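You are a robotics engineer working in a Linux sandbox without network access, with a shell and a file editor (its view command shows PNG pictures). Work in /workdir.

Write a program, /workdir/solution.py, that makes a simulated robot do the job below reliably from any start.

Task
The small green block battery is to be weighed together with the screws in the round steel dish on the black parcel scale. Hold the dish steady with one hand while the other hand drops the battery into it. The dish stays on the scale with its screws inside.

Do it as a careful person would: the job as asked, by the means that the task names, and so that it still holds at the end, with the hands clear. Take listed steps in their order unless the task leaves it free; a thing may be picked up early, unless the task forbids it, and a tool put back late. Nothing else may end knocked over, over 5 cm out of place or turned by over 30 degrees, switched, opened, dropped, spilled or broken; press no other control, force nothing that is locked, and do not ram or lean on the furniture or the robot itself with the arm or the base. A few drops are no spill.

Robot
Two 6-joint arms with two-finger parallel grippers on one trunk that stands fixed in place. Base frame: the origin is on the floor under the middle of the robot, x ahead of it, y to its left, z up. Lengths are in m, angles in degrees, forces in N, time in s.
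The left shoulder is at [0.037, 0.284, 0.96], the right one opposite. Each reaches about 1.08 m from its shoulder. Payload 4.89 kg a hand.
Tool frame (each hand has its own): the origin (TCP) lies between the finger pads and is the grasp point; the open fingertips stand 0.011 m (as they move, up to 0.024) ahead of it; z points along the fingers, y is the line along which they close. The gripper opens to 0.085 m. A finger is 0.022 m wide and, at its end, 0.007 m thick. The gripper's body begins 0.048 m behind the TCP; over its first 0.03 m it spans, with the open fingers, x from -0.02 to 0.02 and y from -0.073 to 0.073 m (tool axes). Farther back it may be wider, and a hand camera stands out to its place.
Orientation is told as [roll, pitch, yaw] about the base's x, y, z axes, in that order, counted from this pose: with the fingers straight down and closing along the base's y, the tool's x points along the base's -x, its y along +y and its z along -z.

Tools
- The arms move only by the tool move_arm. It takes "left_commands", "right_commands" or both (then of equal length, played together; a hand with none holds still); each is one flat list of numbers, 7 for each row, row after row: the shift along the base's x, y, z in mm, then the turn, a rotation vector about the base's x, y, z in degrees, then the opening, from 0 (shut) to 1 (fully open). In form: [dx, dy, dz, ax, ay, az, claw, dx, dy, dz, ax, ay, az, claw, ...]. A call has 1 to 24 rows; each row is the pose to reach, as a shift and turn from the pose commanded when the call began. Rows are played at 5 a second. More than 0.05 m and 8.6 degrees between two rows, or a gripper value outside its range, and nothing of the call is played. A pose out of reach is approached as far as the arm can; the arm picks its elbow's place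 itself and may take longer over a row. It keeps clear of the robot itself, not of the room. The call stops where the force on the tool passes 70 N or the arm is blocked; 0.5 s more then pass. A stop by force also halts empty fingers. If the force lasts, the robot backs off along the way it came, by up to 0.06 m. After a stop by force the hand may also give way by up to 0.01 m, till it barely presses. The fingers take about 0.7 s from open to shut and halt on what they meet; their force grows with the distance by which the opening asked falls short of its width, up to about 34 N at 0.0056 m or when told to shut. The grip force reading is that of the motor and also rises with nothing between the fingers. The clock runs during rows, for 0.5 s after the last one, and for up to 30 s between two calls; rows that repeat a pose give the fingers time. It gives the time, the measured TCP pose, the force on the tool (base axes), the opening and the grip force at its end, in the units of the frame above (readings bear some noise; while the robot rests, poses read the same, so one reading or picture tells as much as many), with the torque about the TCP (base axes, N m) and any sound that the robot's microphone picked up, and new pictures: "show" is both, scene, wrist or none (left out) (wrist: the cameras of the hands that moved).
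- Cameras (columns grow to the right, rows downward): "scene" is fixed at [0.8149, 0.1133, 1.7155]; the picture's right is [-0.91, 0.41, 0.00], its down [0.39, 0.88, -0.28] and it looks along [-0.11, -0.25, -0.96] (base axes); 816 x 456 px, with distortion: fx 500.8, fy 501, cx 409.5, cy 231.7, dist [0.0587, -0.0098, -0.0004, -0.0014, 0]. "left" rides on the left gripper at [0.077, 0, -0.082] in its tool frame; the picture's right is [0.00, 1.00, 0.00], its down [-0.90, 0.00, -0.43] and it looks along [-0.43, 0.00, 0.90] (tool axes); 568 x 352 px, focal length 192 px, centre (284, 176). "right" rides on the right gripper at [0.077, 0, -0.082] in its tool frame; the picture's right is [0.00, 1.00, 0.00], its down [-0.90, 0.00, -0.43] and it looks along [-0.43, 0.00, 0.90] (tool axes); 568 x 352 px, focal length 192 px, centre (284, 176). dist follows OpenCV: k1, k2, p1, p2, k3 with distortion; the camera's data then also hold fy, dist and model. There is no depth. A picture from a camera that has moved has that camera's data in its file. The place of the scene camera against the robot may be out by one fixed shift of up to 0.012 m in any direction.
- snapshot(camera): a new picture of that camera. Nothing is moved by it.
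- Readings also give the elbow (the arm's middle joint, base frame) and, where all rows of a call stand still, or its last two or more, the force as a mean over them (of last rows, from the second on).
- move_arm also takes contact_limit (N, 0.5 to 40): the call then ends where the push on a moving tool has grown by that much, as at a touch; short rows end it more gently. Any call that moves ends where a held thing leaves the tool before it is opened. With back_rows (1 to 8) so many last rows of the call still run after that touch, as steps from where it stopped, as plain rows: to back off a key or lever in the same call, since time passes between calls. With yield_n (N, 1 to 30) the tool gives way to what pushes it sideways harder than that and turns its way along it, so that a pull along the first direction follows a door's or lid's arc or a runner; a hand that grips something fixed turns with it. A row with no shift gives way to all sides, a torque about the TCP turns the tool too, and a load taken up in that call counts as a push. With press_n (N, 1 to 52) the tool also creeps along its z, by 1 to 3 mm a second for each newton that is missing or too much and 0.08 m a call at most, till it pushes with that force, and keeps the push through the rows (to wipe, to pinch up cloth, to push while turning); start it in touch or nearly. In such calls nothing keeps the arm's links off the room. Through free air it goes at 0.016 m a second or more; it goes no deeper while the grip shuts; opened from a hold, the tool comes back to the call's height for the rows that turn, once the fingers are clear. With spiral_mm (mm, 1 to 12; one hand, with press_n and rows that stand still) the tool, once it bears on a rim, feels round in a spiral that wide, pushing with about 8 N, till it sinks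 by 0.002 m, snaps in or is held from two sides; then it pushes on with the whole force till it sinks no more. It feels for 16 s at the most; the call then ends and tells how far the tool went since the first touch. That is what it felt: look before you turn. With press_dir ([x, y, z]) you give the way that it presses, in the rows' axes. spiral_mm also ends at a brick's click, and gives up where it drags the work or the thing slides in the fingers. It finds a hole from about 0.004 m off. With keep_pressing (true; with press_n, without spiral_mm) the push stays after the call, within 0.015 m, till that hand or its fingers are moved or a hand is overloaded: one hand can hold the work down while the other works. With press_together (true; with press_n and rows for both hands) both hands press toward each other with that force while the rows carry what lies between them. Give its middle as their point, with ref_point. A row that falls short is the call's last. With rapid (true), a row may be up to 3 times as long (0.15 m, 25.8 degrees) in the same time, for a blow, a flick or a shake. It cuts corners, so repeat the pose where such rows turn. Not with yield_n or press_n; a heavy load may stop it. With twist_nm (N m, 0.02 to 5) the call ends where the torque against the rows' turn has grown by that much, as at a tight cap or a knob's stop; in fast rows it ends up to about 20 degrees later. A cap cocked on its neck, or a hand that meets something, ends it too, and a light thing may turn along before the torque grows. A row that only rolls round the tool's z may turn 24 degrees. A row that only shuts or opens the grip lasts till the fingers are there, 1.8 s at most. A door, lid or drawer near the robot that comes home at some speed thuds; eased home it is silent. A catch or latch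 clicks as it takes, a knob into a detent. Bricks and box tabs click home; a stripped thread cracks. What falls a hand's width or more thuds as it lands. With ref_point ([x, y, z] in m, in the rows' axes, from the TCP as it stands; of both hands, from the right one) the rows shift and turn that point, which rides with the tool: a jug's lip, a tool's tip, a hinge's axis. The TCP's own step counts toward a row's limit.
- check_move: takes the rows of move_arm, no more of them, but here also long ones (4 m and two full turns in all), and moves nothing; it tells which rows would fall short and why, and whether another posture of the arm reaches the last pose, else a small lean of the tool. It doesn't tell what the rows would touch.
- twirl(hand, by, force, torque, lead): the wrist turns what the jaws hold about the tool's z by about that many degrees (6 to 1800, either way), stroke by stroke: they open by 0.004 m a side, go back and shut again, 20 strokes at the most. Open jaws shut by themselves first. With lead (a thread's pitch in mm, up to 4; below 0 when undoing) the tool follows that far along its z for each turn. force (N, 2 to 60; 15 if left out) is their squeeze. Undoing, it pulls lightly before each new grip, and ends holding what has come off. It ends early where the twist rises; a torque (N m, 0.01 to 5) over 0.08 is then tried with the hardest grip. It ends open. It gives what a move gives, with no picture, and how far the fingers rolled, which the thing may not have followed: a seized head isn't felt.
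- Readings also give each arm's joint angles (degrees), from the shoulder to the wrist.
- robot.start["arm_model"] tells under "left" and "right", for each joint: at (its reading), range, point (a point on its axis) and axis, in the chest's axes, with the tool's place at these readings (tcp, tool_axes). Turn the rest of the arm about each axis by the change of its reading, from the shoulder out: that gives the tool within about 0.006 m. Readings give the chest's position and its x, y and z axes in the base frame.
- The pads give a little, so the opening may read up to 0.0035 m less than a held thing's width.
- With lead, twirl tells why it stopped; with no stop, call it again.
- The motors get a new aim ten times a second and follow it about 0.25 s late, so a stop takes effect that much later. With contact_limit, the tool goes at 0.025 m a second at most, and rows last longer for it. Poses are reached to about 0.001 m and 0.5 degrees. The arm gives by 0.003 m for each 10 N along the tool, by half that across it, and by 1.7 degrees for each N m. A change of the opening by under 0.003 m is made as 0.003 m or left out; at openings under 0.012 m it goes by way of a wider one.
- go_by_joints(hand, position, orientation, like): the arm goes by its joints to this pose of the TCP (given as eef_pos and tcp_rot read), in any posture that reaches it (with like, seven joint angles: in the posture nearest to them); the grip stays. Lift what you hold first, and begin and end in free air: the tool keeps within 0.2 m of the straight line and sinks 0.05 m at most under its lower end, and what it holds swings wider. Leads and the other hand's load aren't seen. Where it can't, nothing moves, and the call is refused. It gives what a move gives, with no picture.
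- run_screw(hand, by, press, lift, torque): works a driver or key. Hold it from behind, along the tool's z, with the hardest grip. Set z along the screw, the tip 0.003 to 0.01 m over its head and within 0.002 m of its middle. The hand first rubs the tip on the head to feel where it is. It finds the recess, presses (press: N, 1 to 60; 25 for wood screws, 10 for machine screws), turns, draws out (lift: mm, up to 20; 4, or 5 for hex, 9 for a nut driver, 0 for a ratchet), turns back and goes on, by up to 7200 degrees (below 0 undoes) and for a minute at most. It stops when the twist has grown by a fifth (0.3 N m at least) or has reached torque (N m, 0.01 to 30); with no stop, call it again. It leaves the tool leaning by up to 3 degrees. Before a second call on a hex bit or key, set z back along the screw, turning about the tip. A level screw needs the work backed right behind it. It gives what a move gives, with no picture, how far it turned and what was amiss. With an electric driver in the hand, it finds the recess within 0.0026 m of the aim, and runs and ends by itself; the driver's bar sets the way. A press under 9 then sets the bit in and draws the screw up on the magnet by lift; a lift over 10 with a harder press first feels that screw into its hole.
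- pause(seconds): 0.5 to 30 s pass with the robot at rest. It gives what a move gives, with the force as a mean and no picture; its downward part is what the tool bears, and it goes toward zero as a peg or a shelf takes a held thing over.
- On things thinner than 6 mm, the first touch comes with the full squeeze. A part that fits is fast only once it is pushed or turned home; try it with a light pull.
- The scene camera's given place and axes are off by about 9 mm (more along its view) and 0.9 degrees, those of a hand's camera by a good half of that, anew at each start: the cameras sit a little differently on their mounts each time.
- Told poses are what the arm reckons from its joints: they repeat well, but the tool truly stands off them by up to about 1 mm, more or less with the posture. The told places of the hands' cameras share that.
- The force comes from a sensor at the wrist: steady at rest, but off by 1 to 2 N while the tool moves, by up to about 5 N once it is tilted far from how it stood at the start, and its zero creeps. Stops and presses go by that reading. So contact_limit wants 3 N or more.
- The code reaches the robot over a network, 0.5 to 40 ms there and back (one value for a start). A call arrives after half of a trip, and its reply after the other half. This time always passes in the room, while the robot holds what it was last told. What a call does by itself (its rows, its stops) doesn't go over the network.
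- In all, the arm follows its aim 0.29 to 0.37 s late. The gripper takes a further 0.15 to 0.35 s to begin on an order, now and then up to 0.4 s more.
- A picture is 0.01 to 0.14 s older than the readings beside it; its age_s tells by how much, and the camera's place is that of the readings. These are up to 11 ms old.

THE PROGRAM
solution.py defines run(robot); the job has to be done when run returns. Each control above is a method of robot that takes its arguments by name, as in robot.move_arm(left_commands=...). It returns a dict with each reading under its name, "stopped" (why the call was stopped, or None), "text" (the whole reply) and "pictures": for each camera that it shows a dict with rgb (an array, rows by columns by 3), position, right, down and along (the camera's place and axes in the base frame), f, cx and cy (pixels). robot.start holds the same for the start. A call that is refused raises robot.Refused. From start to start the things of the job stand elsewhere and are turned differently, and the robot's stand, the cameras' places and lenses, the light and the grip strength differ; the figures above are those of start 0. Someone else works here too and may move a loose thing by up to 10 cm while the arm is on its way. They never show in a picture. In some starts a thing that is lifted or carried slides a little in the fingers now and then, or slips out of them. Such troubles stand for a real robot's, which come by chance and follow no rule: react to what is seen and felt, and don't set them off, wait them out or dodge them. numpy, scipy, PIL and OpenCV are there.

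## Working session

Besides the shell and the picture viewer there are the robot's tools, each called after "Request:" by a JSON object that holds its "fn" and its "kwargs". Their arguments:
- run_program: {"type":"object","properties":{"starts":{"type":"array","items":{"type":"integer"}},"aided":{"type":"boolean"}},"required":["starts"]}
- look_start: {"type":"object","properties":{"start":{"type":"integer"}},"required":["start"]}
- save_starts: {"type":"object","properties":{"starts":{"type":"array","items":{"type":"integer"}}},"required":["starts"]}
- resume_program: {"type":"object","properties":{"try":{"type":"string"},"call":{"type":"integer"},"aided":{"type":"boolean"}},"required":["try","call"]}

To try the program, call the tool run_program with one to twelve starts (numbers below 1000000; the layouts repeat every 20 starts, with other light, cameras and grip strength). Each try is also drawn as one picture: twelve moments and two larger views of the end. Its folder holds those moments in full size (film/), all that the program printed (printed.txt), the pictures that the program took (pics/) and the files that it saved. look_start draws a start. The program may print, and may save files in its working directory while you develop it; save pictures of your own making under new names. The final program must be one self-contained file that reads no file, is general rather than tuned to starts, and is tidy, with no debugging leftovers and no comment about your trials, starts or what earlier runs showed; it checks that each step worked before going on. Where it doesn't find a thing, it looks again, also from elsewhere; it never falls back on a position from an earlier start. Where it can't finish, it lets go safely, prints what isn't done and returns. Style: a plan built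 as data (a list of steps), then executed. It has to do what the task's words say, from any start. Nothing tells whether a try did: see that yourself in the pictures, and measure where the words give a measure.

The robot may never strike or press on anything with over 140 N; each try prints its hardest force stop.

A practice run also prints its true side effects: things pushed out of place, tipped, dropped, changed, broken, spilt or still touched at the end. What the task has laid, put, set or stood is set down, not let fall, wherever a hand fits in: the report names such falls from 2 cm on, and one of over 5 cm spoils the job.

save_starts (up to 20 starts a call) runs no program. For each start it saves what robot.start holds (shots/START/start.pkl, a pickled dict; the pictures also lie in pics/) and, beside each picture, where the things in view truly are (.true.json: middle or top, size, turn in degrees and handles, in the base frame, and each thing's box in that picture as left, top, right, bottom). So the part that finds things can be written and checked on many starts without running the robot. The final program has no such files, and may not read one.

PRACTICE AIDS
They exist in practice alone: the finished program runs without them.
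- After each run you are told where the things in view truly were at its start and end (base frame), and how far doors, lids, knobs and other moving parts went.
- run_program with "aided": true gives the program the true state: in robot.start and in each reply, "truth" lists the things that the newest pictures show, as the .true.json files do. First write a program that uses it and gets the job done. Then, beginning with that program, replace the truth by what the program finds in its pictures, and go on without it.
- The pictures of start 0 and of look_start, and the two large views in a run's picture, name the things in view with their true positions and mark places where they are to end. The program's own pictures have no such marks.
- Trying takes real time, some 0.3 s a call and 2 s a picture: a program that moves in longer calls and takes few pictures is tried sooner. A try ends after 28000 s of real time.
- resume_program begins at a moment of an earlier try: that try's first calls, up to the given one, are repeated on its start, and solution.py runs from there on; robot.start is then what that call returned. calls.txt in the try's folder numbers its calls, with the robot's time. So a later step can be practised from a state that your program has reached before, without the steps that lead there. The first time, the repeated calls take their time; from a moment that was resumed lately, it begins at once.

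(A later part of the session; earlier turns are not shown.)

```bash
cd /workdir/dev; cat main.py | head -430
```

```text
"""One hand steadies the steel dish on the scale while the other drops the block battery into it.

Lengths are in metres and angles in degrees, in the robot's base frame unless a name says otherwise.
"""
from functools import cached_property, lru_cache
from itertools import product
from typing import Callable, NamedTuple

import cv2
import numpy as np
from scipy.ndimage import map_coordinates, maximum_filter, median_filter
from scipy.optimize import least_squares
from scipy.spatial import cKDTree
from scipy.spatial.transform import Rotation

UP = np.array([0.0, 0.0, 1.0])
FINGERS_DOWN = np.diag([-1.0, 1.0, -1.0])
FULL_OPENING = 0.085

# The things. The desk's height only seeds the search; the dish's rim then gives the real one.
USUAL_DESK_HEIGHT = 0.75
RIM_RADIUS = 0.075
FLOOR_RADIUS = 0.0625
RIM_OVER_FLOOR = 0.028
RIM_OVER_DESK = 0.060
WALL_FLARE = 20
SCREW_RADIUS = 0.004
CLUTTER_HEIGHT = 0.03
BATTERY_UPRIGHT = (0.026, 0.0175, 0.045)
BATTERY_POSTURES = (BATTERY_UPRIGHT, (0.047, 0.026, 0.0175), (0.047, 0.0175, 0.026))

# The handling.
PINCH_OPENING = 0.036
FINGER_ROOM = 0.014
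RELEASE_ROOM = 0.007
HOVER = 0.06
CARRY_OVER_RIM = 0.025
DROP_HEIGHT = 0.003


class Setback(Exception):
    """A step did not work."""


# ---------------------------------------------------------------- geometry

def turn(axis, degrees):
    return Rotation.from_rotvec(np.radians(degrees) * np.asarray(axis, float)).as_matrix()


def heading(degrees):
    angle = np.radians(degrees)
    return np.stack([np.cos(angle), np.sin(angle), 0 * angle], -1)


def leaning(azimuth, tilt):
    """Tool axes with the fingers tilted forward along an azimuth and closing level across it."""
    return turn(UP, azimuth) @ turn([0, 1, 0], -tilt) @ FINGERS_DOWN


def flat_distance(a, b):
    return np.linalg.norm((np.asarray(a) - b)[..., :2], axis=-1)


def lattice(*axes):
    return np.stack(np.meshgrid(*axes, indexing="ij"), -1).reshape(-1, len(axes))


def ramp(value, low, high):
    return np.clip((value - low) / (high - low), 0, 1)


class Pose(NamedTuple):
    point: np.ndarray
    axes: np.ndarray

    def shifted(self, shift):
        return Pose(self.point + shift, self.axes)

    def backed(self, distance):
        return self.shifted(-distance * self.axes[:, 2])

    def at_height(self, z):
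        return self.shifted((z - self.point[2]) * UP)

    def to_base(self, points):
        return self.point + np.asarray(points) @ self.axes.T

    def turn_to(self, other):
        return Rotation.from_matrix(other.axes @ self.axes.T).as_rotvec(degrees=True)

    def steps_to(self, other, step, step_turn=7.0):
        shift, spin = other.point - self.point, self.turn_to(other)
        count = max(1, int(np.ceil(max(np.linalg.norm(shift) / step, np.linalg.norm(spin) / step_turn))))
        return [Pose(self.point + shift * k / count, turn(spin, k / count) @ self.axes)
                for k in range(1, count + 1)]


class Block(NamedTuple):
    """The battery as a level box: its size is along its yaw, across it, and upward."""
    centre: np.ndarray
    yaw: float
    size: tuple

    @property
    def foot(self):
        return self.centre[2] - self.size[2] / 2

    def corners(self):
        along, across = heading(self.yaw), heading(self.yaw + 90)
        return self.centre + (lattice(*[(-0.5, 0.5)] * 3) * self.size) @ np.array([along, across, UP])


def fingertip_reach(opening):
    """How far the fingertips stand ahead of the TCP; they swing forward as they shut."""
    return np.sqrt(0.0575 ** 2 - (opening / 2 - 0.0055) ** 2) - 0.033


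def finger_boxes(opening):
    """Pads, finger backs, knuckles and links as (x, y, z) ranges in the tool frame."""
    tip, gap = fingertip_reach(opening), opening / 2
    parts = [(0.011, gap, gap + 0.0075, tip - 0.0375, tip),
             (0.008, gap + 0.0075, gap + 0.013, tip - 0.0375, tip - 0.010),
             (0.017, gap + 0.002, gap + 0.031, tip - 0.057, tip - 0.038),
             (0.020, 0.0, 0.072, -0.090, tip - 0.057)]
    return [((-x, x), (side * y0, side * y1), (z0, z1)) for x, y0, y1, z0, z1 in parts for side in (-1, 1)]


@lru_cache(maxsize=None)
def hand_points(opening):
    """Points all over the hand, with its body, cable box and camera, in the tool frame."""
    body = [((-0.04, 0.04), (-0.04, 0.04), (-0.29, -0.078)),
            ((-0.07, -0.04), (-0.02, 0.02), (-0.135, -0.09)),
            ((0.066, 0.1), (-0.014, 0.014), (-0.112, -0.076))]
    spaced = [(box, 0.008) for box in finger_boxes(opening)] + [(box, 0.017) for box in body]
    return np.vstack([lattice(*[np.linspace(a, b, 2 + int(abs(b - a) / step)) for a, b in box])
                      for box, step in spaced])


def distance_to_dish(points, rim):
    """Distance of points from the dish's wall; rim is the middle of its top."""
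    spot = np.stack([flat_distance(points, rim), points[:, 2] - rim[2]], -1)
    top = np.array([RIM_RADIUS - 0.002, 0.0])
    wall = np.array([FLOOR_RADIUS, -RIM_OVER_FLOOR]) - top
    nearest = top + np.clip((spot - top) @ wall / (wall @ wall), 0, 1.5)[:, None] * wall
    return np.linalg.norm(spot - nearest, axis=1).min() - 0.003


class Reach:
    """How much an arm has to spare, before its elbow is straight, at a pose of the tool."""

    def __init__(self, start, hand):
        model = start["arm_model"][hand]
        chest = np.array(start["chest axes"])
        point = np.array(model["point"]) @ chest + start["chest position"]
        tcp = np.array(model["tcp"]) @ chest + start["chest position"]
        sideways, outward, upward = (np.array(model["axis"]) @ chest)[[1, 5, 6]]
        links = np.diff(point[[1, 3, 4]], axis=0)
        self.base = point[0]
        self.length = np.linalg.norm(np.cross(links, sideways), axis=1).sum()
        self.offset = (point[5] - point[0]) @ sideways
        self.wrist = abs((point[6] - point[5]) @ outward)
        self.hand = abs((tcp - point[5]) @ upward)

    def azimuth(self, point):
        return np.degrees(np.arctan2(*(point - self.base)[1::-1]))

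    def spare(self, pose):
        wrist = pose.point - self.hand * pose.axes[:, 2] - self.base
        swing = np.arctan2(wrist[..., 1], wrist[..., 0]) - np.arcsin(self.offset / flat_distance(wrist, 0))
        sideways = heading(np.degrees(swing) + 90)
        outward = np.cross(pose.axes[:, 2], sideways)
        outward /= np.linalg.norm(outward, axis=-1, keepdims=True)
        return self.length - np.linalg.norm(wrist - self.wrist * outward - self.offset * sideways, axis=-1)


def reach_cost(spare):
    return np.where(spare < 0.005, np.inf, 6 * ramp(spare, 0.03, 0.0) ** 2)


# ---------------------------------------------------------------- seeing

def sample(image, pixels):
    return map_coordinates(image, [pixels[..., 1], pixels[..., 0]], order=1, mode="nearest")


class View:
    """A picture with its camera; that of a hand also knows the hand's pose and opening."""

    def __init__(self, picture, tool=None, opening=None):
        self.rgb, self.tool, self.opening = picture["rgb"], tool, opening
        self.axes = np.array([picture["right"], picture["down"], picture["along"]])
        self.told_position = np.array(picture["position"])
        self.position = self.told_position
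        self.focal = np.array([picture["f"], picture.get("fy", picture["f"])])
        self.middle = np.array([picture["cx"], picture["cy"]]) - 0.5
        self.radial = picture.get("dist", (0.0, 0.0))[:2]

    def remount(self, shift):
        self.position = self.told_position + shift @ self.axes

    def stretch(self, rays):
        squared = np.minimum((rays ** 2).sum(-1, keepdims=True), 2.0)
        return 1 + self.radial[0] * squared + self.radial[1] * squared ** 2

    def project(self, points):
        local = (points - self.position) @ self.axes.T
        rays = local[..., :2] / np.maximum(local[..., 2:], 0.004)
        return rays * self.stretch(rays) * self.focal + self.middle

    def on_plane(self, pixel, z):
        """The point at height z that a pixel shows, or None if it looks too flat for that."""
        ray = (pixel - self.middle) / self.focal
        way = np.append(ray / self.stretch(ray), 1.0) @ self.axes
        return self.position + way * (z - self.position[2]) / way[2] if way[2] < -0.15 else None

    def pixel_size(self, point):
        return (point - self.position) @ self.axes[2] / self.focal[0]

    @cached_property
    def light(self):
        return np.log(self.rgb.mean(2, dtype=np.float32) + 15)

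    @cached_property
    def tint(self):
        """Green over red and green over blue, counted from the desk's wood to undo a colour cast."""
        red, green, blue = cv2.split(np.log(cv2.GaussianBlur(self.rgb.astype(np.float32), (0, 0), 0.6) + 8))
        over_red, over_blue = green - red, green - blue
        wood = (over_red < 0.02) & (over_blue > 0.15) & (green > 4.3)
        if wood.mean() < 0.02:
            return over_red + 0.19, over_blue - 0.3
        return over_red - np.median(over_red[wood]), over_blue - np.median(over_blue[wood])

    @cached_property
    def green(self):
        return ramp(self.tint[0], 0.16, 0.32) * ramp(self.tint[1], -0.22, -0.1) * self.unhidden

    @cached_property
    def wood(self):
        return ((abs(self.tint[0]) < 0.13) & (abs(self.tint[1]) < 0.17) & (self.light > 4.2)).astype(np.float32)

    @cached_property
    def unhidden(self):
        """1 where the picture shows the room, 0 on its border and on the camera's own fingers."""
        mask = np.pad(np.ones(np.subtract(self.light.shape, 2), np.uint8), 1)
        for box in finger_boxes(self.opening) if self.tool else ():
            outline = cv2.convexHull(self.project(self.tool.to_base(lattice(*box))).round().astype(np.int32))
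            cv2.fillConvexPoly(mask, outline, 0)
        return mask.astype(np.float32)


# Edges of a finger pad in mm from the middle of its gap: start, end, the brighter side, samples.
PAD_EDGES = (((11, 1.8, 6), (11, 1.8, -24), (0, 1, 0), 10),
             ((11, 7.1, -12), (11, 7.1, -24), (0, -1, 0), 5),
             ((10, 1, 9), (10, 6, 9), (0, 0, 1), 4),
             ((11, 2.5, -26.4), (11, 6.5, -26.4), (0, 0, 1), 5),
             ((6, 0, 10.2), (-6, 0, 10.2), (0, 0, 1), 8),
             ((-10, 0, 5), (-10, 0, -23), (-1, 0, 0), 10))


def pad_contrast(view, shifts, blur):
    """How well the open pads' edges fit the picture for each shift of the camera on its mount."""
    points, normals = [], []
    for (first, last, brighter, count), side in product(PAD_EDGES, (-1, 1)):
        marks = np.array([first, last, np.add(first, brighter)]) / 1000 + [0, view.opening / 2, 0]
        marks = view.tool.to_base(marks * [1, side, 1])
        along, outward = view.project(marks[1:]) - view.project(marks[0])
        normal = outward - along * (outward @ along) / (along @ along)
        points += list(np.linspace(marks[0], marks[1], count))
        normals += [blur * normal / np.linalg.norm(normal)] * count
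    pixels = view.project(np.array(points) - (shifts @ view.axes)[:, None])
    light = cv2.GaussianBlur(view.light, (0, 0), 0.7 * blur)
    return np.tanh((sample(light, pixels + normals) - sample(light, pixels - normals)) / 0.35).mean(1)


def mount_shift(views):
    """Where a hand's camera really sits, in its own axes, from views of its wide-open fingers."""
    best = np.zeros(3)
    for step, count, blur in ((0.0012, 13, 1.5), (0.0003, 5, 1.0)):
        shifts = best + lattice(*[np.arange(-count, count + 1) * step] * 3) * [1, 1, 1.8]
        best = shifts[np.argmax(sum(pad_contrast(view, shifts, blur) for view in views))]
    return best


def rim_contrast(view, centres, blur, count=90):
    """Per centre, the share of a rim round it where steel gives way to something dark or wooden."""
    pixels = view.project(centres[:, None] + RIM_RADIUS * heading(np.arange(count) * 360 / count))
    outward = pixels - view.project(centres)[:, None]
    outward *= blur / (np.linalg.norm(outward, axis=-1, keepdims=True) + 1e-9)
    falls = []
    for image in (view.light, 0.8 * (view.tint[0] - view.tint[1])):
        image = cv2.GaussianBlur(image, (0, 0), 0.7 * blur)
        falls.append(sample(image, pixels - outward) - sample(image, pixels + outward))
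    seen = sample(view.unhidden, pixels)
    return (np.tanh(np.maximum(*falls) / 0.3) * seen).sum(1) / np.maximum(seen.sum(1), 0.7 * count)


def spot_dish(view, height):
    """Places where a view shows something like the dish's rim, as (likeness, middle)."""
    xs, ys = np.arange(0.55, 1.25, 0.006), np.arange(-0.6, 0.6, 0.006)
    centres = lattice(xs, ys, [height])

    def share(image, radii):
        pixels = view.project(centres[:, None] + np.vstack([r * heading(np.arange(0, 360, 30)) for r in radii]))
        seen = sample(view.unhidden, pixels)
        return (sample(image, pixels) * seen).sum(1) / (seen.sum(1) + 1)

    steel = ramp(view.light, 4.2, 4.6) * (1 - view.wood)
    likeness = (rim_contrast(view, centres, 1.8, 36) * share(steel, (0.02, 0.045))
                * ramp(share(view.wood, (0.13, 0.17)), 0.05, 0.25))
    peaks = maximum_filter(likeness.reshape(len(xs), -1), 25).ravel() == likeness
    return [(likeness[i], centres[i]) for i in np.flatnonzero(peaks & (likeness > 0.25))]


def ranked(sightings):
    """The distinct places among (likeness, place) pairs; those that several views back come first."""
    def backing(sighting):
        return sighting[0] + sum(likeness ** 2 for likeness, place in sightings
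                                 if flat_distance(place, sighting[1]) < 0.05)

    places = []
    for _, place in sorted(sightings, key=backing, reverse=True):
        if all(flat_distance(place, other) > 0.05 for other in places):
            places.append(place)
    return places


def fit_rim(views, guess, sideways, upward):
    """The rim's middle within so far of a guess, and how well it fits the newest view."""
    best = guess
    for step, blur in ((0.003, 2.5), (0.001, 1.3), (0.0004, 1.0)):
        flat, high = (np.arange(-round(span / step), round(span / step) + 1) * step for span in (sideways, upward))
        centres = best + lattice(flat, flat, high)
        scores = np.array([rim_contrast(view, centres, blur) for view in views])
        index = scores.sum(0).argmax()
        best, sideways, upward = centres[index], 1.6 * step, min(upward, 2 * step)
    return best, rim_contrast(views[-1], best[None], 1.5)[0]


def find_screws(view, rim):
    """Places of the small things on the dish's smooth floor, from its middle."""
    ticks = np.arange(-60, 61) * 0.001
    offsets = lattice(ticks, ticks, [0.0])
    pixels = view.project(rim + offsets + (0.005 - RIM_OVER_FLOOR) * UP)
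    floor = sample(cv2.GaussianBlur(view.light, (0, 0), 0.6), pixels).reshape(len(ticks), -1)
    speckle = cv2.GaussianBlur(abs(floor - median_filter(floor, 13)), (0, 0), 2.0)
    inside = flat_distance(offsets, 0) < FLOOR_RADIUS - 0.014
    peaks = (maximum_filter(speckle, 11) == speckle).ravel() & inside
    speckle = speckle.ravel()
    return offsets[peaks & (speckle > max(3 * np.median(speckle[inside]), 0.3 * speckle[inside].max()))]


def spot_battery(view, height):
    """Green patches of about the battery's size, as (likeness, place at that height)."""
    green = view.green > 0.5
    count, labels = cv2.connectedComponents(cv2.dilate(green.astype(np.uint8), np.ones((5, 5), np.uint8)))
    found = []
    for label in range(1, count):
        pixels = np.argwhere((labels == label) & green)[:, ::-1]
        place = view.on_plane(pixels.mean(0), height)
        if place is None or len(pixels) < 12:
            continue
        scale = view.pixel_size(place)
        length = (max(cv2.minAreaRect(pixels.astype(np.float32))[1]) + 1) * scale
        area = len(pixels) * scale ** 2
        around = view.project(place + 0.04 * heading(np.arange(0, 360, 15)))
        likeness = (ramp(area, 1e-4, 3.5e-4) * ramp(area, 6e-3, 3e-3) * ramp(length, 0.12, 0.075)
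                    * (0.5 + 0.5 * sample(view.wood, around).mean()))
        if likeness > 0.1:
            found.append((likeness, place))
    return found


class Patch:
    """The green of one view round a place, to be compared with a block's outline."""

    def __init__(self, view, place):
        self.view, self.unit = view, max(0.0016 / view.pixel_size(place), 1.0)
        ticks = np.arange(-30, 31) * self.unit
        pixels = view.project(place) + lattice(ticks, ticks)
        self.pixels = pixels[sample(view.unhidden, pixels) > 0.99]
        self.green = sample(cv2.GaussianBlur(view.green, (0, 0), 0.5 * self.unit), self.pixels)

    def cover(self, block):
        corners = self.view.project(block.corners())
        outline = corners[cv2.convexHull(corners.astype(np.float32), returnPoints=False).ravel()]
        sides = np.roll(outline, -1, 0) - outline
        normals = sides[:, ::-1] * [1, -1] / (np.linalg.norm(sides, axis=1, keepdims=True) + 1e-9)
        outside = (normals @ self.pixels.T - (normals * outline).sum(1, keepdims=True)).max(0)
        return ramp(outside / self.unit, 1, -1)

    def overlap(self, block):
        cover = self.cover(block)
        return np.minimum(cover, self.green).sum() / (np.maximum(cover, self.green).sum() + 1)


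def fit_battery(views, place, desk, starts=None):
    """The block whose outline best matches the views round a place, and how well in the newest."""
    patches = [Patch(view, place) for view in views]
    if starts is None:
        pixel = views[-1].project(place)
        starts = [Block(views[-1].on_plane(pixel, desk + size[2] / 2), yaw, size)
                  for size in BATTERY_POSTURES for yaw in range(0, 180, 45)]
    fits = []
    for start in starts:
        def block(change, start=start):
            return Block(start.centre + change[:3] / 1000, start.yaw + 3 * change[3], start.size)

        def misfit(change, block=block):
            trial = block(change)
            lift = trial.foot - desk
            prior = np.tanh(lift / 0.006) + min(lift, 0) / 0.003
            return np.concatenate([patch.cover(trial) - patch.green for patch in patches] + [[prior]])

        result = least_squares(misfit, np.zeros(4), method="lm", ftol=1e-3, max_nfev=120)
        fits.append((result.cost, block(result.x)))
    best = min(fits, key=lambda fit: fit[0])[1]
    return best, patches[-1].overlap(best)


# ---------------------------------------------------------------- moving

class Hand:
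    """One arm with its gripper and camera."""

    def __init__(self, robot, name):
        self.robot, self.name = robot, name
        self.side = 1 if name == "left" else -1
        self.reach = Reach(robot.start, name)
        self.reading, self.asked_opening = robot.start, FULL_OPENING
```

```bash
cd /workdir/dev; cat main.py | tail -n +431
```

```text
        self.mount, self.open_views = np.zeros(3), []
        self.first_view = self.view_of(robot.start)

    @property
    def pose(self):
        rotation = Rotation.from_euler("xyz", self.reading[f"{self.name}_tcp_rot"], degrees=True)
        return Pose(np.array(self.reading[f"{self.name}_eef_pos"]), rotation.as_matrix() @ FINGERS_DOWN)

    @property
    def opening(self):
        return self.reading[f"{self.name}_opening"]

    def view_of(self, reply):
        """The camera's view; the first two distinct ones with open fingers also tell where the camera sits."""
        picture = reply["pictures"][self.name]
        view = View(picture, self.pose, self.opening)
        if (self.opening > FULL_OPENING - 0.001 and len(self.open_views) < 2
                and all(flat_distance(view.position, other.position) > 0.03 for other in self.open_views)):
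            self.open_views.append(View(picture, self.pose, self.opening))
            self.mount = mount_shift(self.open_views)
        view.remount(self.mount)
        return view

    def look(self):
        return self.view_of(self.robot.snapshot(camera=self.name))

    def move(self, *path, opening=None, step=0.035, **limits):
        """Go through the poses in turn. Tells whether that ended without a stop."""
        if opening is not None:
            self.asked_opening = min(opening, FULL_OPENING)
        poses = [self.pose]
        for goal in path:
            poses += poses[-1].steps_to(goal, step)
        poses = poses[1:] + poses[-1:]
        for first in range(0, len(poses), 24):
            here = self.pose
            rows = [[*(pose.point - here.point) * 1000, *here.turn_to(pose), self.asked_opening / FULL_OPENING]
                    for pose in poses[first:first + 24]]
            commands = {f"{self.name}_commands": np.ravel(rows).round(3).tolist()}
            self.reading = self.robot.move_arm(**commands, show="none", **limits)
            if self.reading["stopped"]:
                return False
        return True

    def go(self, *path, **options):
        """Like move, where nothing may be in the way."""
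        if not self.move(*path, **options):
            raise Setback(f"the {self.name} hand was stopped: {self.reading['stopped']}")
        if np.linalg.norm(self.pose.point - path[-1].point) > 0.008:
            raise Setback(f"the {self.name} hand fell short of its goal")

    def grip(self, opening):
        self.move(opening=opening)

    def holds(self, width, tolerance):
        return self.asked_opening == 0 and abs(self.opening - width) < tolerance

    def viewpoint(self, target, in_tool, azimuth):
        """The most upright pose in easy reach that has the target at this place in the tool frame."""
        for further, tilt in product((0.0, 0.05, 0.1, 0.2), range(0, 45, 5)):
            axes = leaning(azimuth, tilt)
            pose = Pose(target - axes @ in_tool - further * heading(azimuth), axes)
            if self.reach.spare(pose) > 0.015:
                return pose
        raise Setback(f"the {self.name} hand can't get near enough to look")


# ---------------------------------------------------------------- choosing poses

class Grasp(NamedTuple):
    pose: Pose
    azimuth: float
    width: float
    battery: Block


class Planner:
    """Chooses where the picking hand takes the battery and where it lets it go."""

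    def __init__(self, picker, holder, rim, screws):
        self.reach, self.rim, self.screws = picker.reach, rim, screws
        self.desk = rim[2] - RIM_OVER_DESK
        self.other_hand = cKDTree(holder.pose.to_base(hand_points(0.005)))

    def crowding_cost(self, poses, opening):
        """Grows as the hand nears the dish, the other hand or the desk; infinite if it would touch."""
        points = np.vstack([pose.to_base(hand_points(round(opening, 3))) for pose in poses])
        to_dish = distance_to_dish(points, self.rim)
        to_hand = self.other_hand.query(points[::3], distance_upper_bound=0.05)[0].min()
        if to_dish < 0.002 or to_hand < 0.012 or points[:, 2].min() < self.desk + 0.002:
            return np.inf
        return 3 * ramp(to_dish, 0.01, 0.0) ** 2 + 3 * ramp(to_hand, 0.04, 0.0) ** 2

    def clutter_cost(self, pose, opening, view):
        """Grows as the hand comes down low over anything but bare desk."""
        points = pose.to_base(hand_points(round(opening, 3)))
        depth = ramp(points[:, 2], self.desk + CLUTTER_HEIGHT, self.desk)
        pixels = view.project(points * [1, 1, 0] + self.desk * UP)
        taken = ramp(sample(view.wood, pixels) + sample(view.green, pixels), 0.8, 0.2) * sample(view.unhidden, pixels)
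        return 4 * np.tanh((depth * taken).sum() / 5)

    def grasps(self, battery):
        """Every way to take the battery by two of its sides, with what speaks against it."""
        outward = self.reach.azimuth(battery.centre)
        aim = battery.centre + max(battery.size[2] / 2 - 0.012, 0) * UP
        for quarter, skew, tilt, short in product(range(4), (0, -10, 10), range(0, 60, 5), (0.007, 0.016)):
            off = (battery.yaw + 90 * quarter + skew - outward + 180) % 360 - 180
            if abs(off) > 80:
                continue
            width = battery.size[1 - quarter % 2]
            pose = Pose(aim, leaning(outward + off, tilt)).backed(short)
            lowest = pose.to_base(hand_points(width))[:, 2].min()
            pose = pose.shifted(max(battery.foot + 0.004 - lowest, 0) * UP)
            cost = (tilt / 25 + (off / 50) ** 2 + abs(skew) / 6 + 40 * width + 60 * short
                    + reach_cost(self.reach.spare(pose)))
            if np.isfinite(cost):
                yield float(cost), Grasp(pose, outward + off, width, battery)

    def choose_grasp(self, battery, view):
        best_cost, best = np.inf, None
        for cost, grasp in sorted(self.grasps(battery), key=lambda item: item[0]):
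            if cost >= best_cost:
                break
            opening = grasp.width + 2 * FINGER_ROOM
            cost += self.crowding_cost([grasp.pose.backed(back) for back in (0, 0.015, 0.03, HOVER)], opening)
            cost += self.clutter_cost(grasp.pose, opening, view)
            if cost < best_cost:
                cost += self.choose_release(grasp)[0]
            if cost < best_cost:
                best_cost, best = cost, grasp
        if best is None:
            raise Setback("no grasp of the battery is in reach")
        return best

    def floor_room(self, spots, yaw, size):
        """The gap that the battery leaves to the screws and the wall at these spots from the middle."""
        axes, half = heading(np.array([yaw, yaw + 90])), np.array(size[:2]) / 2
        room = FLOOR_RADIUS - 0.002 - np.linalg.norm(abs(spots @ axes.T) + half, axis=1)
        for screw in self.screws:
            beyond = np.maximum(abs((screw - spots) @ axes.T) - half, 0)
            room = np.minimum(room, np.linalg.norm(beyond, axis=1) - SCREW_RADIUS)
        return room

    def choose_release(self, grasp):
        """The cost and pose of letting go, with the battery as level as it stood, over a free spot."""
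        battery, ticks = grasp.battery, np.arange(-0.048, 0.049, 0.002)
        spots = lattice(ticks, ticks, [0.0])
        spots = spots[flat_distance(spots, 0) < 0.049]
        middle = self.rim + (battery.size[2] / 2 - RIM_OVER_FLOOR + DROP_HEIGHT) * UP
        best_cost, best = np.inf, None
        for off in (0, -15, 15, -30, 30):
            swing = self.reach.azimuth(self.rim) + off - grasp.azimuth
            rotation = turn(UP, swing)
            poses = Pose(middle + spots + rotation @ (grasp.pose.point - battery.centre), rotation @ grasp.pose.axes)
            room = self.floor_room(spots, battery.yaw + swing, battery.size)
            costs = (reach_cost(self.reach.spare(poses)) + 4 * np.maximum(1 - room / 0.012, 0) ** 2
                     + 10 * flat_distance(spots, 0) + abs(off) / 60)
            for index, higher in product(np.argsort(costs)[[0, 5, 20]], (0.0, 0.008, 0.016, 0.03)):
                cost = costs[index] + 200 * higher
                if cost < best_cost:
                    pose = Pose(poses.point[index] + higher * UP, poses.axes)
                    cost += self.crowding_cost([pose, pose.shifted(0.04 * UP)], grasp.width + 2 * RELEASE_ROOM)
                if cost < best_cost:
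                    best_cost, best = cost, pose
        return best_cost, best


# ---------------------------------------------------------------- the job

class Job:
    """What is known of the things, and the steps that work on them."""

    def __init__(self, robot):
        self.robot = robot
        self.hands = [Hand(robot, "left"), Hand(robot, "right")]
        self.holder, self.picker = self.hands
        self.desk = USUAL_DESK_HEIGHT
        self.rim = self.dish_view = self.screws = self.planner = None
        self.battery = self.battery_views = self.grasp = self.release = None
        self.battery_in_dish = False

    def scene(self):
        return View(self.robot.snapshot(camera="scene")["pictures"]["scene"])

    def travel(self, hand, goal, **options):
        """Go to a pose, first rising clear of the things on the desk."""
        here, clear = hand.pose, self.desk + 0.11
        rise = [here.at_height(clear)] if here.point[2] < clear - 0.01 else []
        hand.go(*rise, goal, **options)

    def outlooks(self, hand):
        """Views of the desk from where the hand is, and then from further places."""
        yield [self.scene(), hand.look()]
        for x, y in ((0.9, 0.15), (0.85, 0.35), (1.0, 0.2), (0.75, 0.1)):
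            target = np.array([x, y * hand.side, self.desk])
            self.travel(hand, hand.viewpoint(target, [0.03, 0, 0.27], hand.reach.azimuth(target)),
                        opening=FULL_OPENING)
            yield [self.scene(), hand.look()]

    def battery_spots(self, views):
        """Places in reach where the views show something like the battery, the likeliest first."""
        places = ranked([sighting for view in views for sighting in spot_battery(view, self.desk + 0.02)])
        return [place for place in places
                if place[0] > 0.5 and min(flat_distance(place, hand.reach.base) for hand in self.hands) < 1.11]

    def dish_spots(self, views):
        return ranked([sighting for view in views for sighting in spot_dish(view, self.desk + RIM_OVER_DESK)])

    def share_the_work(self):
        """The hand on the battery's side of the dish picks, and the other one holds."""
        views = [View(self.robot.start["pictures"]["scene"])] + [hand.first_view for hand in self.hands]
        dishes, batteries = self.dish_spots(views), self.battery_spots(views)
        if dishes and batteries and batteries[0][1] > dishes[0][1]:
            self.picker, self.holder = self.hands

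    def find_dish(self):
        hand = self.holder
        for views in self.outlooks(hand):
            for place in self.dish_spots(views)[:2]:
                self.travel(hand, hand.viewpoint(place, [0.035, 0, 0.145], 0), opening=FULL_OPENING)
                view = hand.look()
                for seen in self.dish_spots([view])[:1]:
                    rim, match = fit_rim([view], seen, 0.015, 0.024)
                    if match > 0.55:
                        self.rim, self.dish_view, self.screws = rim, view, find_screws(view, rim)
                        self.desk = rim[2] - RIM_OVER_DESK
                        return
        raise Setback("the dish is not to be seen")

    def pinch_pose(self):
        """Fingers astride the wall on the holder's own side, leaning as the wall does."""
        hand = self.holder
        for around, tilt in product((0, 25, 50), range(0, 40, 5)):
            axes = turn(UP, hand.side * around) @ turn([1, 0, 0], -hand.side * WALL_FLARE) @ leaning(0, tilt)
            edge = self.rim + (RIM_RADIUS - 0.0025) * heading(hand.side * (90 + around))
            pose = Pose(edge, axes).backed(0.008)
            if min(hand.reach.spare(pose), hand.reach.spare(pose.backed(HOVER))) > 0.02:
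                return pose
        raise Setback("the dish's rim is out of reach")

    def see_rim_again(self, views, upward):
        rim, match = fit_rim(views, self.rim, 0.009, upward)
        if match < 0.45 or flat_distance(rim, self.rim) > 0.008:
            raise Setback("the dish is no longer where it was")
        self.rim, self.desk = rim, rim[2] - RIM_OVER_DESK

    def hold_dish(self):
        hand = self.holder
        hand.go(self.pinch_pose().backed(HOVER), opening=PINCH_OPENING)
        self.see_rim_again([self.dish_view, hand.look()], 0.009)
        pinch = self.pinch_pose()
        hand.go(pinch.backed(0.035))
        hand.go(pinch, contact_limit=5)
        seen_before = self.rim
        self.see_rim_again([hand.look()], 0.0)
        if flat_distance(self.rim, seen_before) > 0.002:
            hand.go(pinch.shifted(self.rim - seen_before), contact_limit=5)
        hand.grip(0.012)
        hand.grip(0)
        self.check_hold()
        self.see_rim_again([hand.look()], 0.0)
        self.planner = Planner(self.picker, hand, self.rim, self.screws)

    def check_hold(self):
        self.holder.reading = self.robot.pause(seconds=0.5)
        if not self.holder.holds(0.006, 0.005):
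            raise Setback("the dish's wall is not between the fingers")

    def lies_in_dish(self, views):
        """Whether every view has the battery's green inside the dish."""
        return all(any(flat_distance(place, self.rim) < RIM_RADIUS - 0.005
                       for _, place in spot_battery(view, self.rim[2] - 0.01)) for view in views)

    def find_battery(self):
        hand = self.picker
        for views in self.outlooks(hand):
            for place in self.battery_spots(views)[:3]:
                self.travel(hand, hand.viewpoint(place, [0.02, 0, 0.12], hand.reach.azimuth(place)),
                            opening=FULL_OPENING)
                view = hand.look()
                if self.lies_in_dish([view]) and self.lies_in_dish([self.holder.look()]):
                    self.battery_in_dish = True
                    return
                for seen in self.battery_spots([view])[:2]:
                    battery, match = fit_battery([view], seen, self.desk)
                    if match > 0.55:
                        self.battery, self.battery_views = battery, [view]
                        return
        raise Setback("the battery is not to be seen")

    def see_battery_again(self, starts=None):
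        """Add a new view to the battery's fit, if it still stands where it did."""
        view = self.picker.look()
        if Patch(view, self.battery.centre).overlap(self.battery) < 0.4:
            raise Setback("the battery is no longer where it was")
        self.battery_views.append(view)
        self.battery, match = fit_battery(self.battery_views[-2:], self.battery.centre, self.desk, starts)
        if match < 0.55:
            raise Setback("the battery is no longer as it was")

    def pick_battery(self):
        hand = self.picker
        grasp = self.planner.choose_grasp(self.battery, self.battery_views[0])
        hand.go(grasp.pose.backed(HOVER), opening=grasp.width + 2 * FINGER_ROOM)
        self.see_battery_again()
        grasp = self.planner.choose_grasp(self.battery, self.battery_views[0])
        hand.go(grasp.pose.backed(HOVER), grasp.pose.backed(0.045), opening=grasp.width + 2 * FINGER_ROOM)
        hand.go(grasp.pose, contact_limit=5)
        self.see_battery_again([self.battery])
        closing = grasp.pose.axes[:, 1]
        aside = (self.battery.centre - grasp.battery.centre) @ closing
        if abs(aside) > 0.0015:
            hand.go(grasp.pose.shifted(aside * closing), contact_limit=5)
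        hand.grip(0)
        if not hand.holds(grasp.width, 0.006):
            raise Setback("the fingers did not get the battery")
        self.grasp = grasp._replace(pose=hand.pose, battery=self.battery)

    def check_load(self):
        if not self.picker.holds(self.grasp.width, 0.007):
            raise Setback("the battery slipped out of the fingers")

    def carry_battery(self):
        hand, grasp = self.picker, self.grasp
        self.release = self.planner.choose_release(grasp)[1]
        if self.release is None:
            raise Setback("the dish is out of reach with this grasp")
        height = grasp.pose.point[2] - grasp.battery.foot + self.rim[2] + CARRY_OVER_RIM
        over_dish = self.release.at_height(height)
        hand.move(grasp.pose.at_height(height), over_dish, step=0.025)
        self.check_load()
        hand.go(over_dish)
        self.check_load()

    def drop_battery(self):
        hand = self.picker
        self.check_hold()
        touched = not hand.move(self.release, contact_limit=3)
        self.check_load()
        if touched:
            hand.move(hand.pose.shifted(0.002 * UP))
        hand.grip(hand.opening + 2 * RELEASE_ROOM)
        hand.go(hand.pose.shifted(0.02 * UP), hand.pose.shifted(0.04 * UP).backed(0.06), step=0.02)

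    def see_battery_in_dish(self):
        self.battery_in_dish = self.lies_in_dish([hand.look() for hand in self.hands])
        if not self.battery_in_dish:
            raise Setback("the battery is not seen in the dish")

    def let_go(self, hand, opening):
        """Open the fingers and draw them off along their length."""
        if hand.pose.point[2] < self.desk + 0.11:
            hand.grip(max(opening, hand.asked_opening))
            hand.move(hand.pose.backed(HOVER), step=0.02)

    def let_go_of_dish(self):
        self.let_go(self.holder, PINCH_OPENING)

    def let_go_of_battery(self):
        self.let_go(self.picker, self.picker.opening + 2 * RELEASE_ROOM)

    def check_result(self):
        view = self.holder.look()
        rim, match = fit_rim([view], self.rim, 0.021, 0.0)
        if match < 0.45 or flat_distance(rim, self.rim) > 0.02 or not self.lies_in_dish([view]):
            raise Setback("the dish is not seen in its place with the battery inside")

    def withdraw(self):
        for hand in self.hands:
            away = -0.12 * heading(hand.reach.azimuth(hand.pose.point)) + 0.03 * hand.side * heading(90.0)
            hand.move(hand.pose.shifted(away).at_height(max(hand.pose.point[2], self.desk + 0.22)))


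class Step(NamedTuple):
    name: str
    do: Callable
    undo: Callable = None       # frees the hand after a setback
    resume: Callable = None     # the step to go on from after a setback
    fetches: bool = False       # not needed once the battery lies in the dish


PLAN = [
    Step("share the work between the hands", Job.share_the_work),
    Step("find the dish", Job.find_dish),
    Step("hold the dish by its rim", Job.hold_dish, Job.let_go_of_dish, Job.find_dish),
    Step("find the battery", Job.find_battery),
    Step("pick up the battery", Job.pick_battery, Job.let_go_of_battery, Job.find_battery, True),
    Step("carry the battery over the dish", Job.carry_battery, Job.let_go_of_battery, Job.find_battery, True),
    Step("drop the battery into the dish", Job.drop_battery, Job.let_go_of_battery, Job.find_battery, True),
    Step("see the battery lie in the dish", Job.see_battery_in_dish, None, Job.find_battery, True),
    Step("let go of the dish", Job.let_go_of_dish),
    Step("check the result", Job.check_result),
    Step("take the hands clear", Job.withdraw),
]
MOST_SETBACKS = 10


def run(robot):
    job = Job(robot)
    index = setbacks = 0
    while index < len(PLAN):
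        step = PLAN[index]
        try:
            if not (step.fetches and job.battery_in_dish):
                step.do(job)
            index += 1
        except (Setback, robot.Refused) as trouble:
            print(f"Could not {step.name}: {trouble}.")
            setbacks += 1
            if step.undo:
                step.undo(job)
            if step.resume is None or setbacks > MOST_SETBACKS:
                job.let_go_of_battery()
                job.let_go_of_dish()
                job.withdraw()
                print("Not done: " + "; ".join(later.name for later in PLAN[index:-1]) + ".")
                return
            index = [earlier.do for earlier in PLAN].index(step.resume)
    print("Done: the battery lies in the dish on the scale.")
```

```bash
cd /workdir/dev; cat hook.py; cat common.py; ls ../runs; ls ../runs/006_start5 ../runs/006_start5/pics
```

```text
# ---- development logging
import pickle as _pickle, time as _time
_LOG=[];_TRUE={}
def _note(r):
    for t in r.get('truth') or []:
        if t['name'] in ('steel parts dish','block battery'): _TRUE[t['name']]=t
class _Proxy:
    def __init__(s,r): s._r=r; s.start=r.start; s.Refused=r.Refused; _LOG.append(('start',{},r.start)); _note(r.start)
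    def __getattr__(s,n):
        f=getattr(s._r,n)
        def g(**k):
            r=f(**k); _LOG.append((n,k,r)); _note(r)
            h=[x for x in ('left','right') if x+'_commands' in k]
            if h:
                h=h[0]; print('   #%d'%(len(_LOG)-1),r['clock'],h,r[h+'_eef_pos'],r[h+'_tcp_rot'],'F',r[h+'_wrist_force'],'o',r[h+'_opening'],'elb',r[h+'_joint angles'][3],r['stopped'] or '',[l for l in r['text'].split('\n') if 'sound' in l or 'hear' in l or 'short' in l] or '')
            else: print('   #%d'%(len(_LOG)-1),n,k)
            return r
        return g
def _wrap(name,show):
    f=globals()[name]
    def g(*a,**k):
        t=_time.process_time();r=f(*a,**k);print('      ',name,show(r),'%.1fs'%(_time.process_time()-t));return r
    globals()[name]=g
def _err(p,n,dz):
    t=_TRUE.get(n)
    return None if t is None else (np.round((p-t['centre']-dz*UP)*1000,1).tolist(),t['yaw'],t['tilt'])
_wrap('fit_rim',lambda r:(r[0].round(4).tolist(),round(float(r[1]),2),'err',_err(r[0],'steel parts dish',.021)))
_wrap('fit_battery',lambda r:(r[0].centre.round(4).tolist(),round(float(r[0].yaw),1),r[0].size,round(float(r[1]),2),'err',_err(r[0].centre,'block battery',-.0015)))
_wrap('mount_shift',lambda r:(r*1000).round(1))
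_wrap('find_screws',lambda r:(r[:,:2]*1000).round().tolist())
def _named(step):
    print('==',step.name)
_cg=Planner.choose_grasp
def _choose(s,b,v):
    t=_time.process_time();g=_cg(s,b,v);c,p=s.choose_release(g)
    print('       grasp az %.0f width %.4f tilt %.0f spare %.3f'%(g.azimuth,g.width,np.degrees(np.arccos(-g.pose.axes[2,2])),s.reach.spare(g.pose)),'release cost %.2f spare %.3f'%(c,s.reach.spare(p)),(p.point-s.rim).round(3),'%.1fs'%(_time.process_time()-t));return g
Planner.choose_grasp=_choose
_run=run
def run(robot):
    try: _run(_Proxy(robot))
    finally: _pickle.dump(_LOG,open('log.pkl','wb'))
import json,pickle,numpy as np,cv2
def load(i):
    s=pickle.load(open(f'/workdir/shots/{i}/start.pkl','rb'))
    t={}
    for c in ['left','right','scene']:
        d=json.load(open(f'/workdir/shots/{i}/pics/000_{c}.true.json'))
        for th in d['things']:
            t.setdefault(th['name'],th)
    return s,t
def save(n,rgb): cv2.imwrite(f'/workdir/view/{n}.png',np.ascontiguousarray(rgb[...,::-1]))
from scipy.spatial.transform import Rotation as Rot
DOWN=np.diag([-1.,1.,-1.])
def pose(s,h): return np.array(s[h+'_eef_pos']), Rot.from_euler('xyz',s[h+'_tcp_rot'],degrees=True).as_matrix()@DOWN
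def proj(p,X):
    d=np.asarray(X)-p['position']; z=d@p['along']
    return np.stack([p['cx']+p['f']*(d@p['right'])/z,p['cy']+p['f']*(d@p['down'])/z],-1)
002_start0
005_start1
005_start5
005_start7
006_start1
006_start5
006_start7
../runs/006_start5:
calls.txt
film
film.png
log.pkl
pics
printed.txt
solution.py

../runs/006_start5/pics:
000_left.json
000_left.png
000_right.json
000_right.png
000_scene.json
000_scene.png
001_scene.json
001_scene.png
002_left.json
002_left.png
004_left.json
004_left.png
007_left.json
007_left.png
010_left.json
010_left.png
015_left.json
015_left.png
016_scene.json
016_scene.png
017_right.json
017_right.png
019_right.json
019_right.png
020_scene.json
020_scene.png
021_right.json
021_right.png
023_right.json
023_right.png
024_scene.json
024_scene.png
025_right.json
025_right.png
027_right.json
027_right.png
028_scene.json
028_scene.png
029_right.json
029_right.png
031_right.json
031_right.png
032_scene.json
032_scene.png
033_right.json
033_right.png
035_right.json
035_right.png
036_scene.json
036_scene.png
037_right.json
037_right.png
039_right.json
039_right.png
040_scene.json
040_scene.png
041_right.json
041_right.png
043_right.json
043_right.png
044_scene.json
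044_scene.png
045_right.json
045_right.png
047_right.json
047_right.png
048_scene.json
048_scene.png
049_right.json
049_right.png
051_right.json
051_right.png
052_scene.json
052_scene.png
053_right.json
053_right.png
055_right.json
055_right.png
056_scene.json
056_scene.png
057_right.json
057_right.png
059_right.json
059_right.png
```

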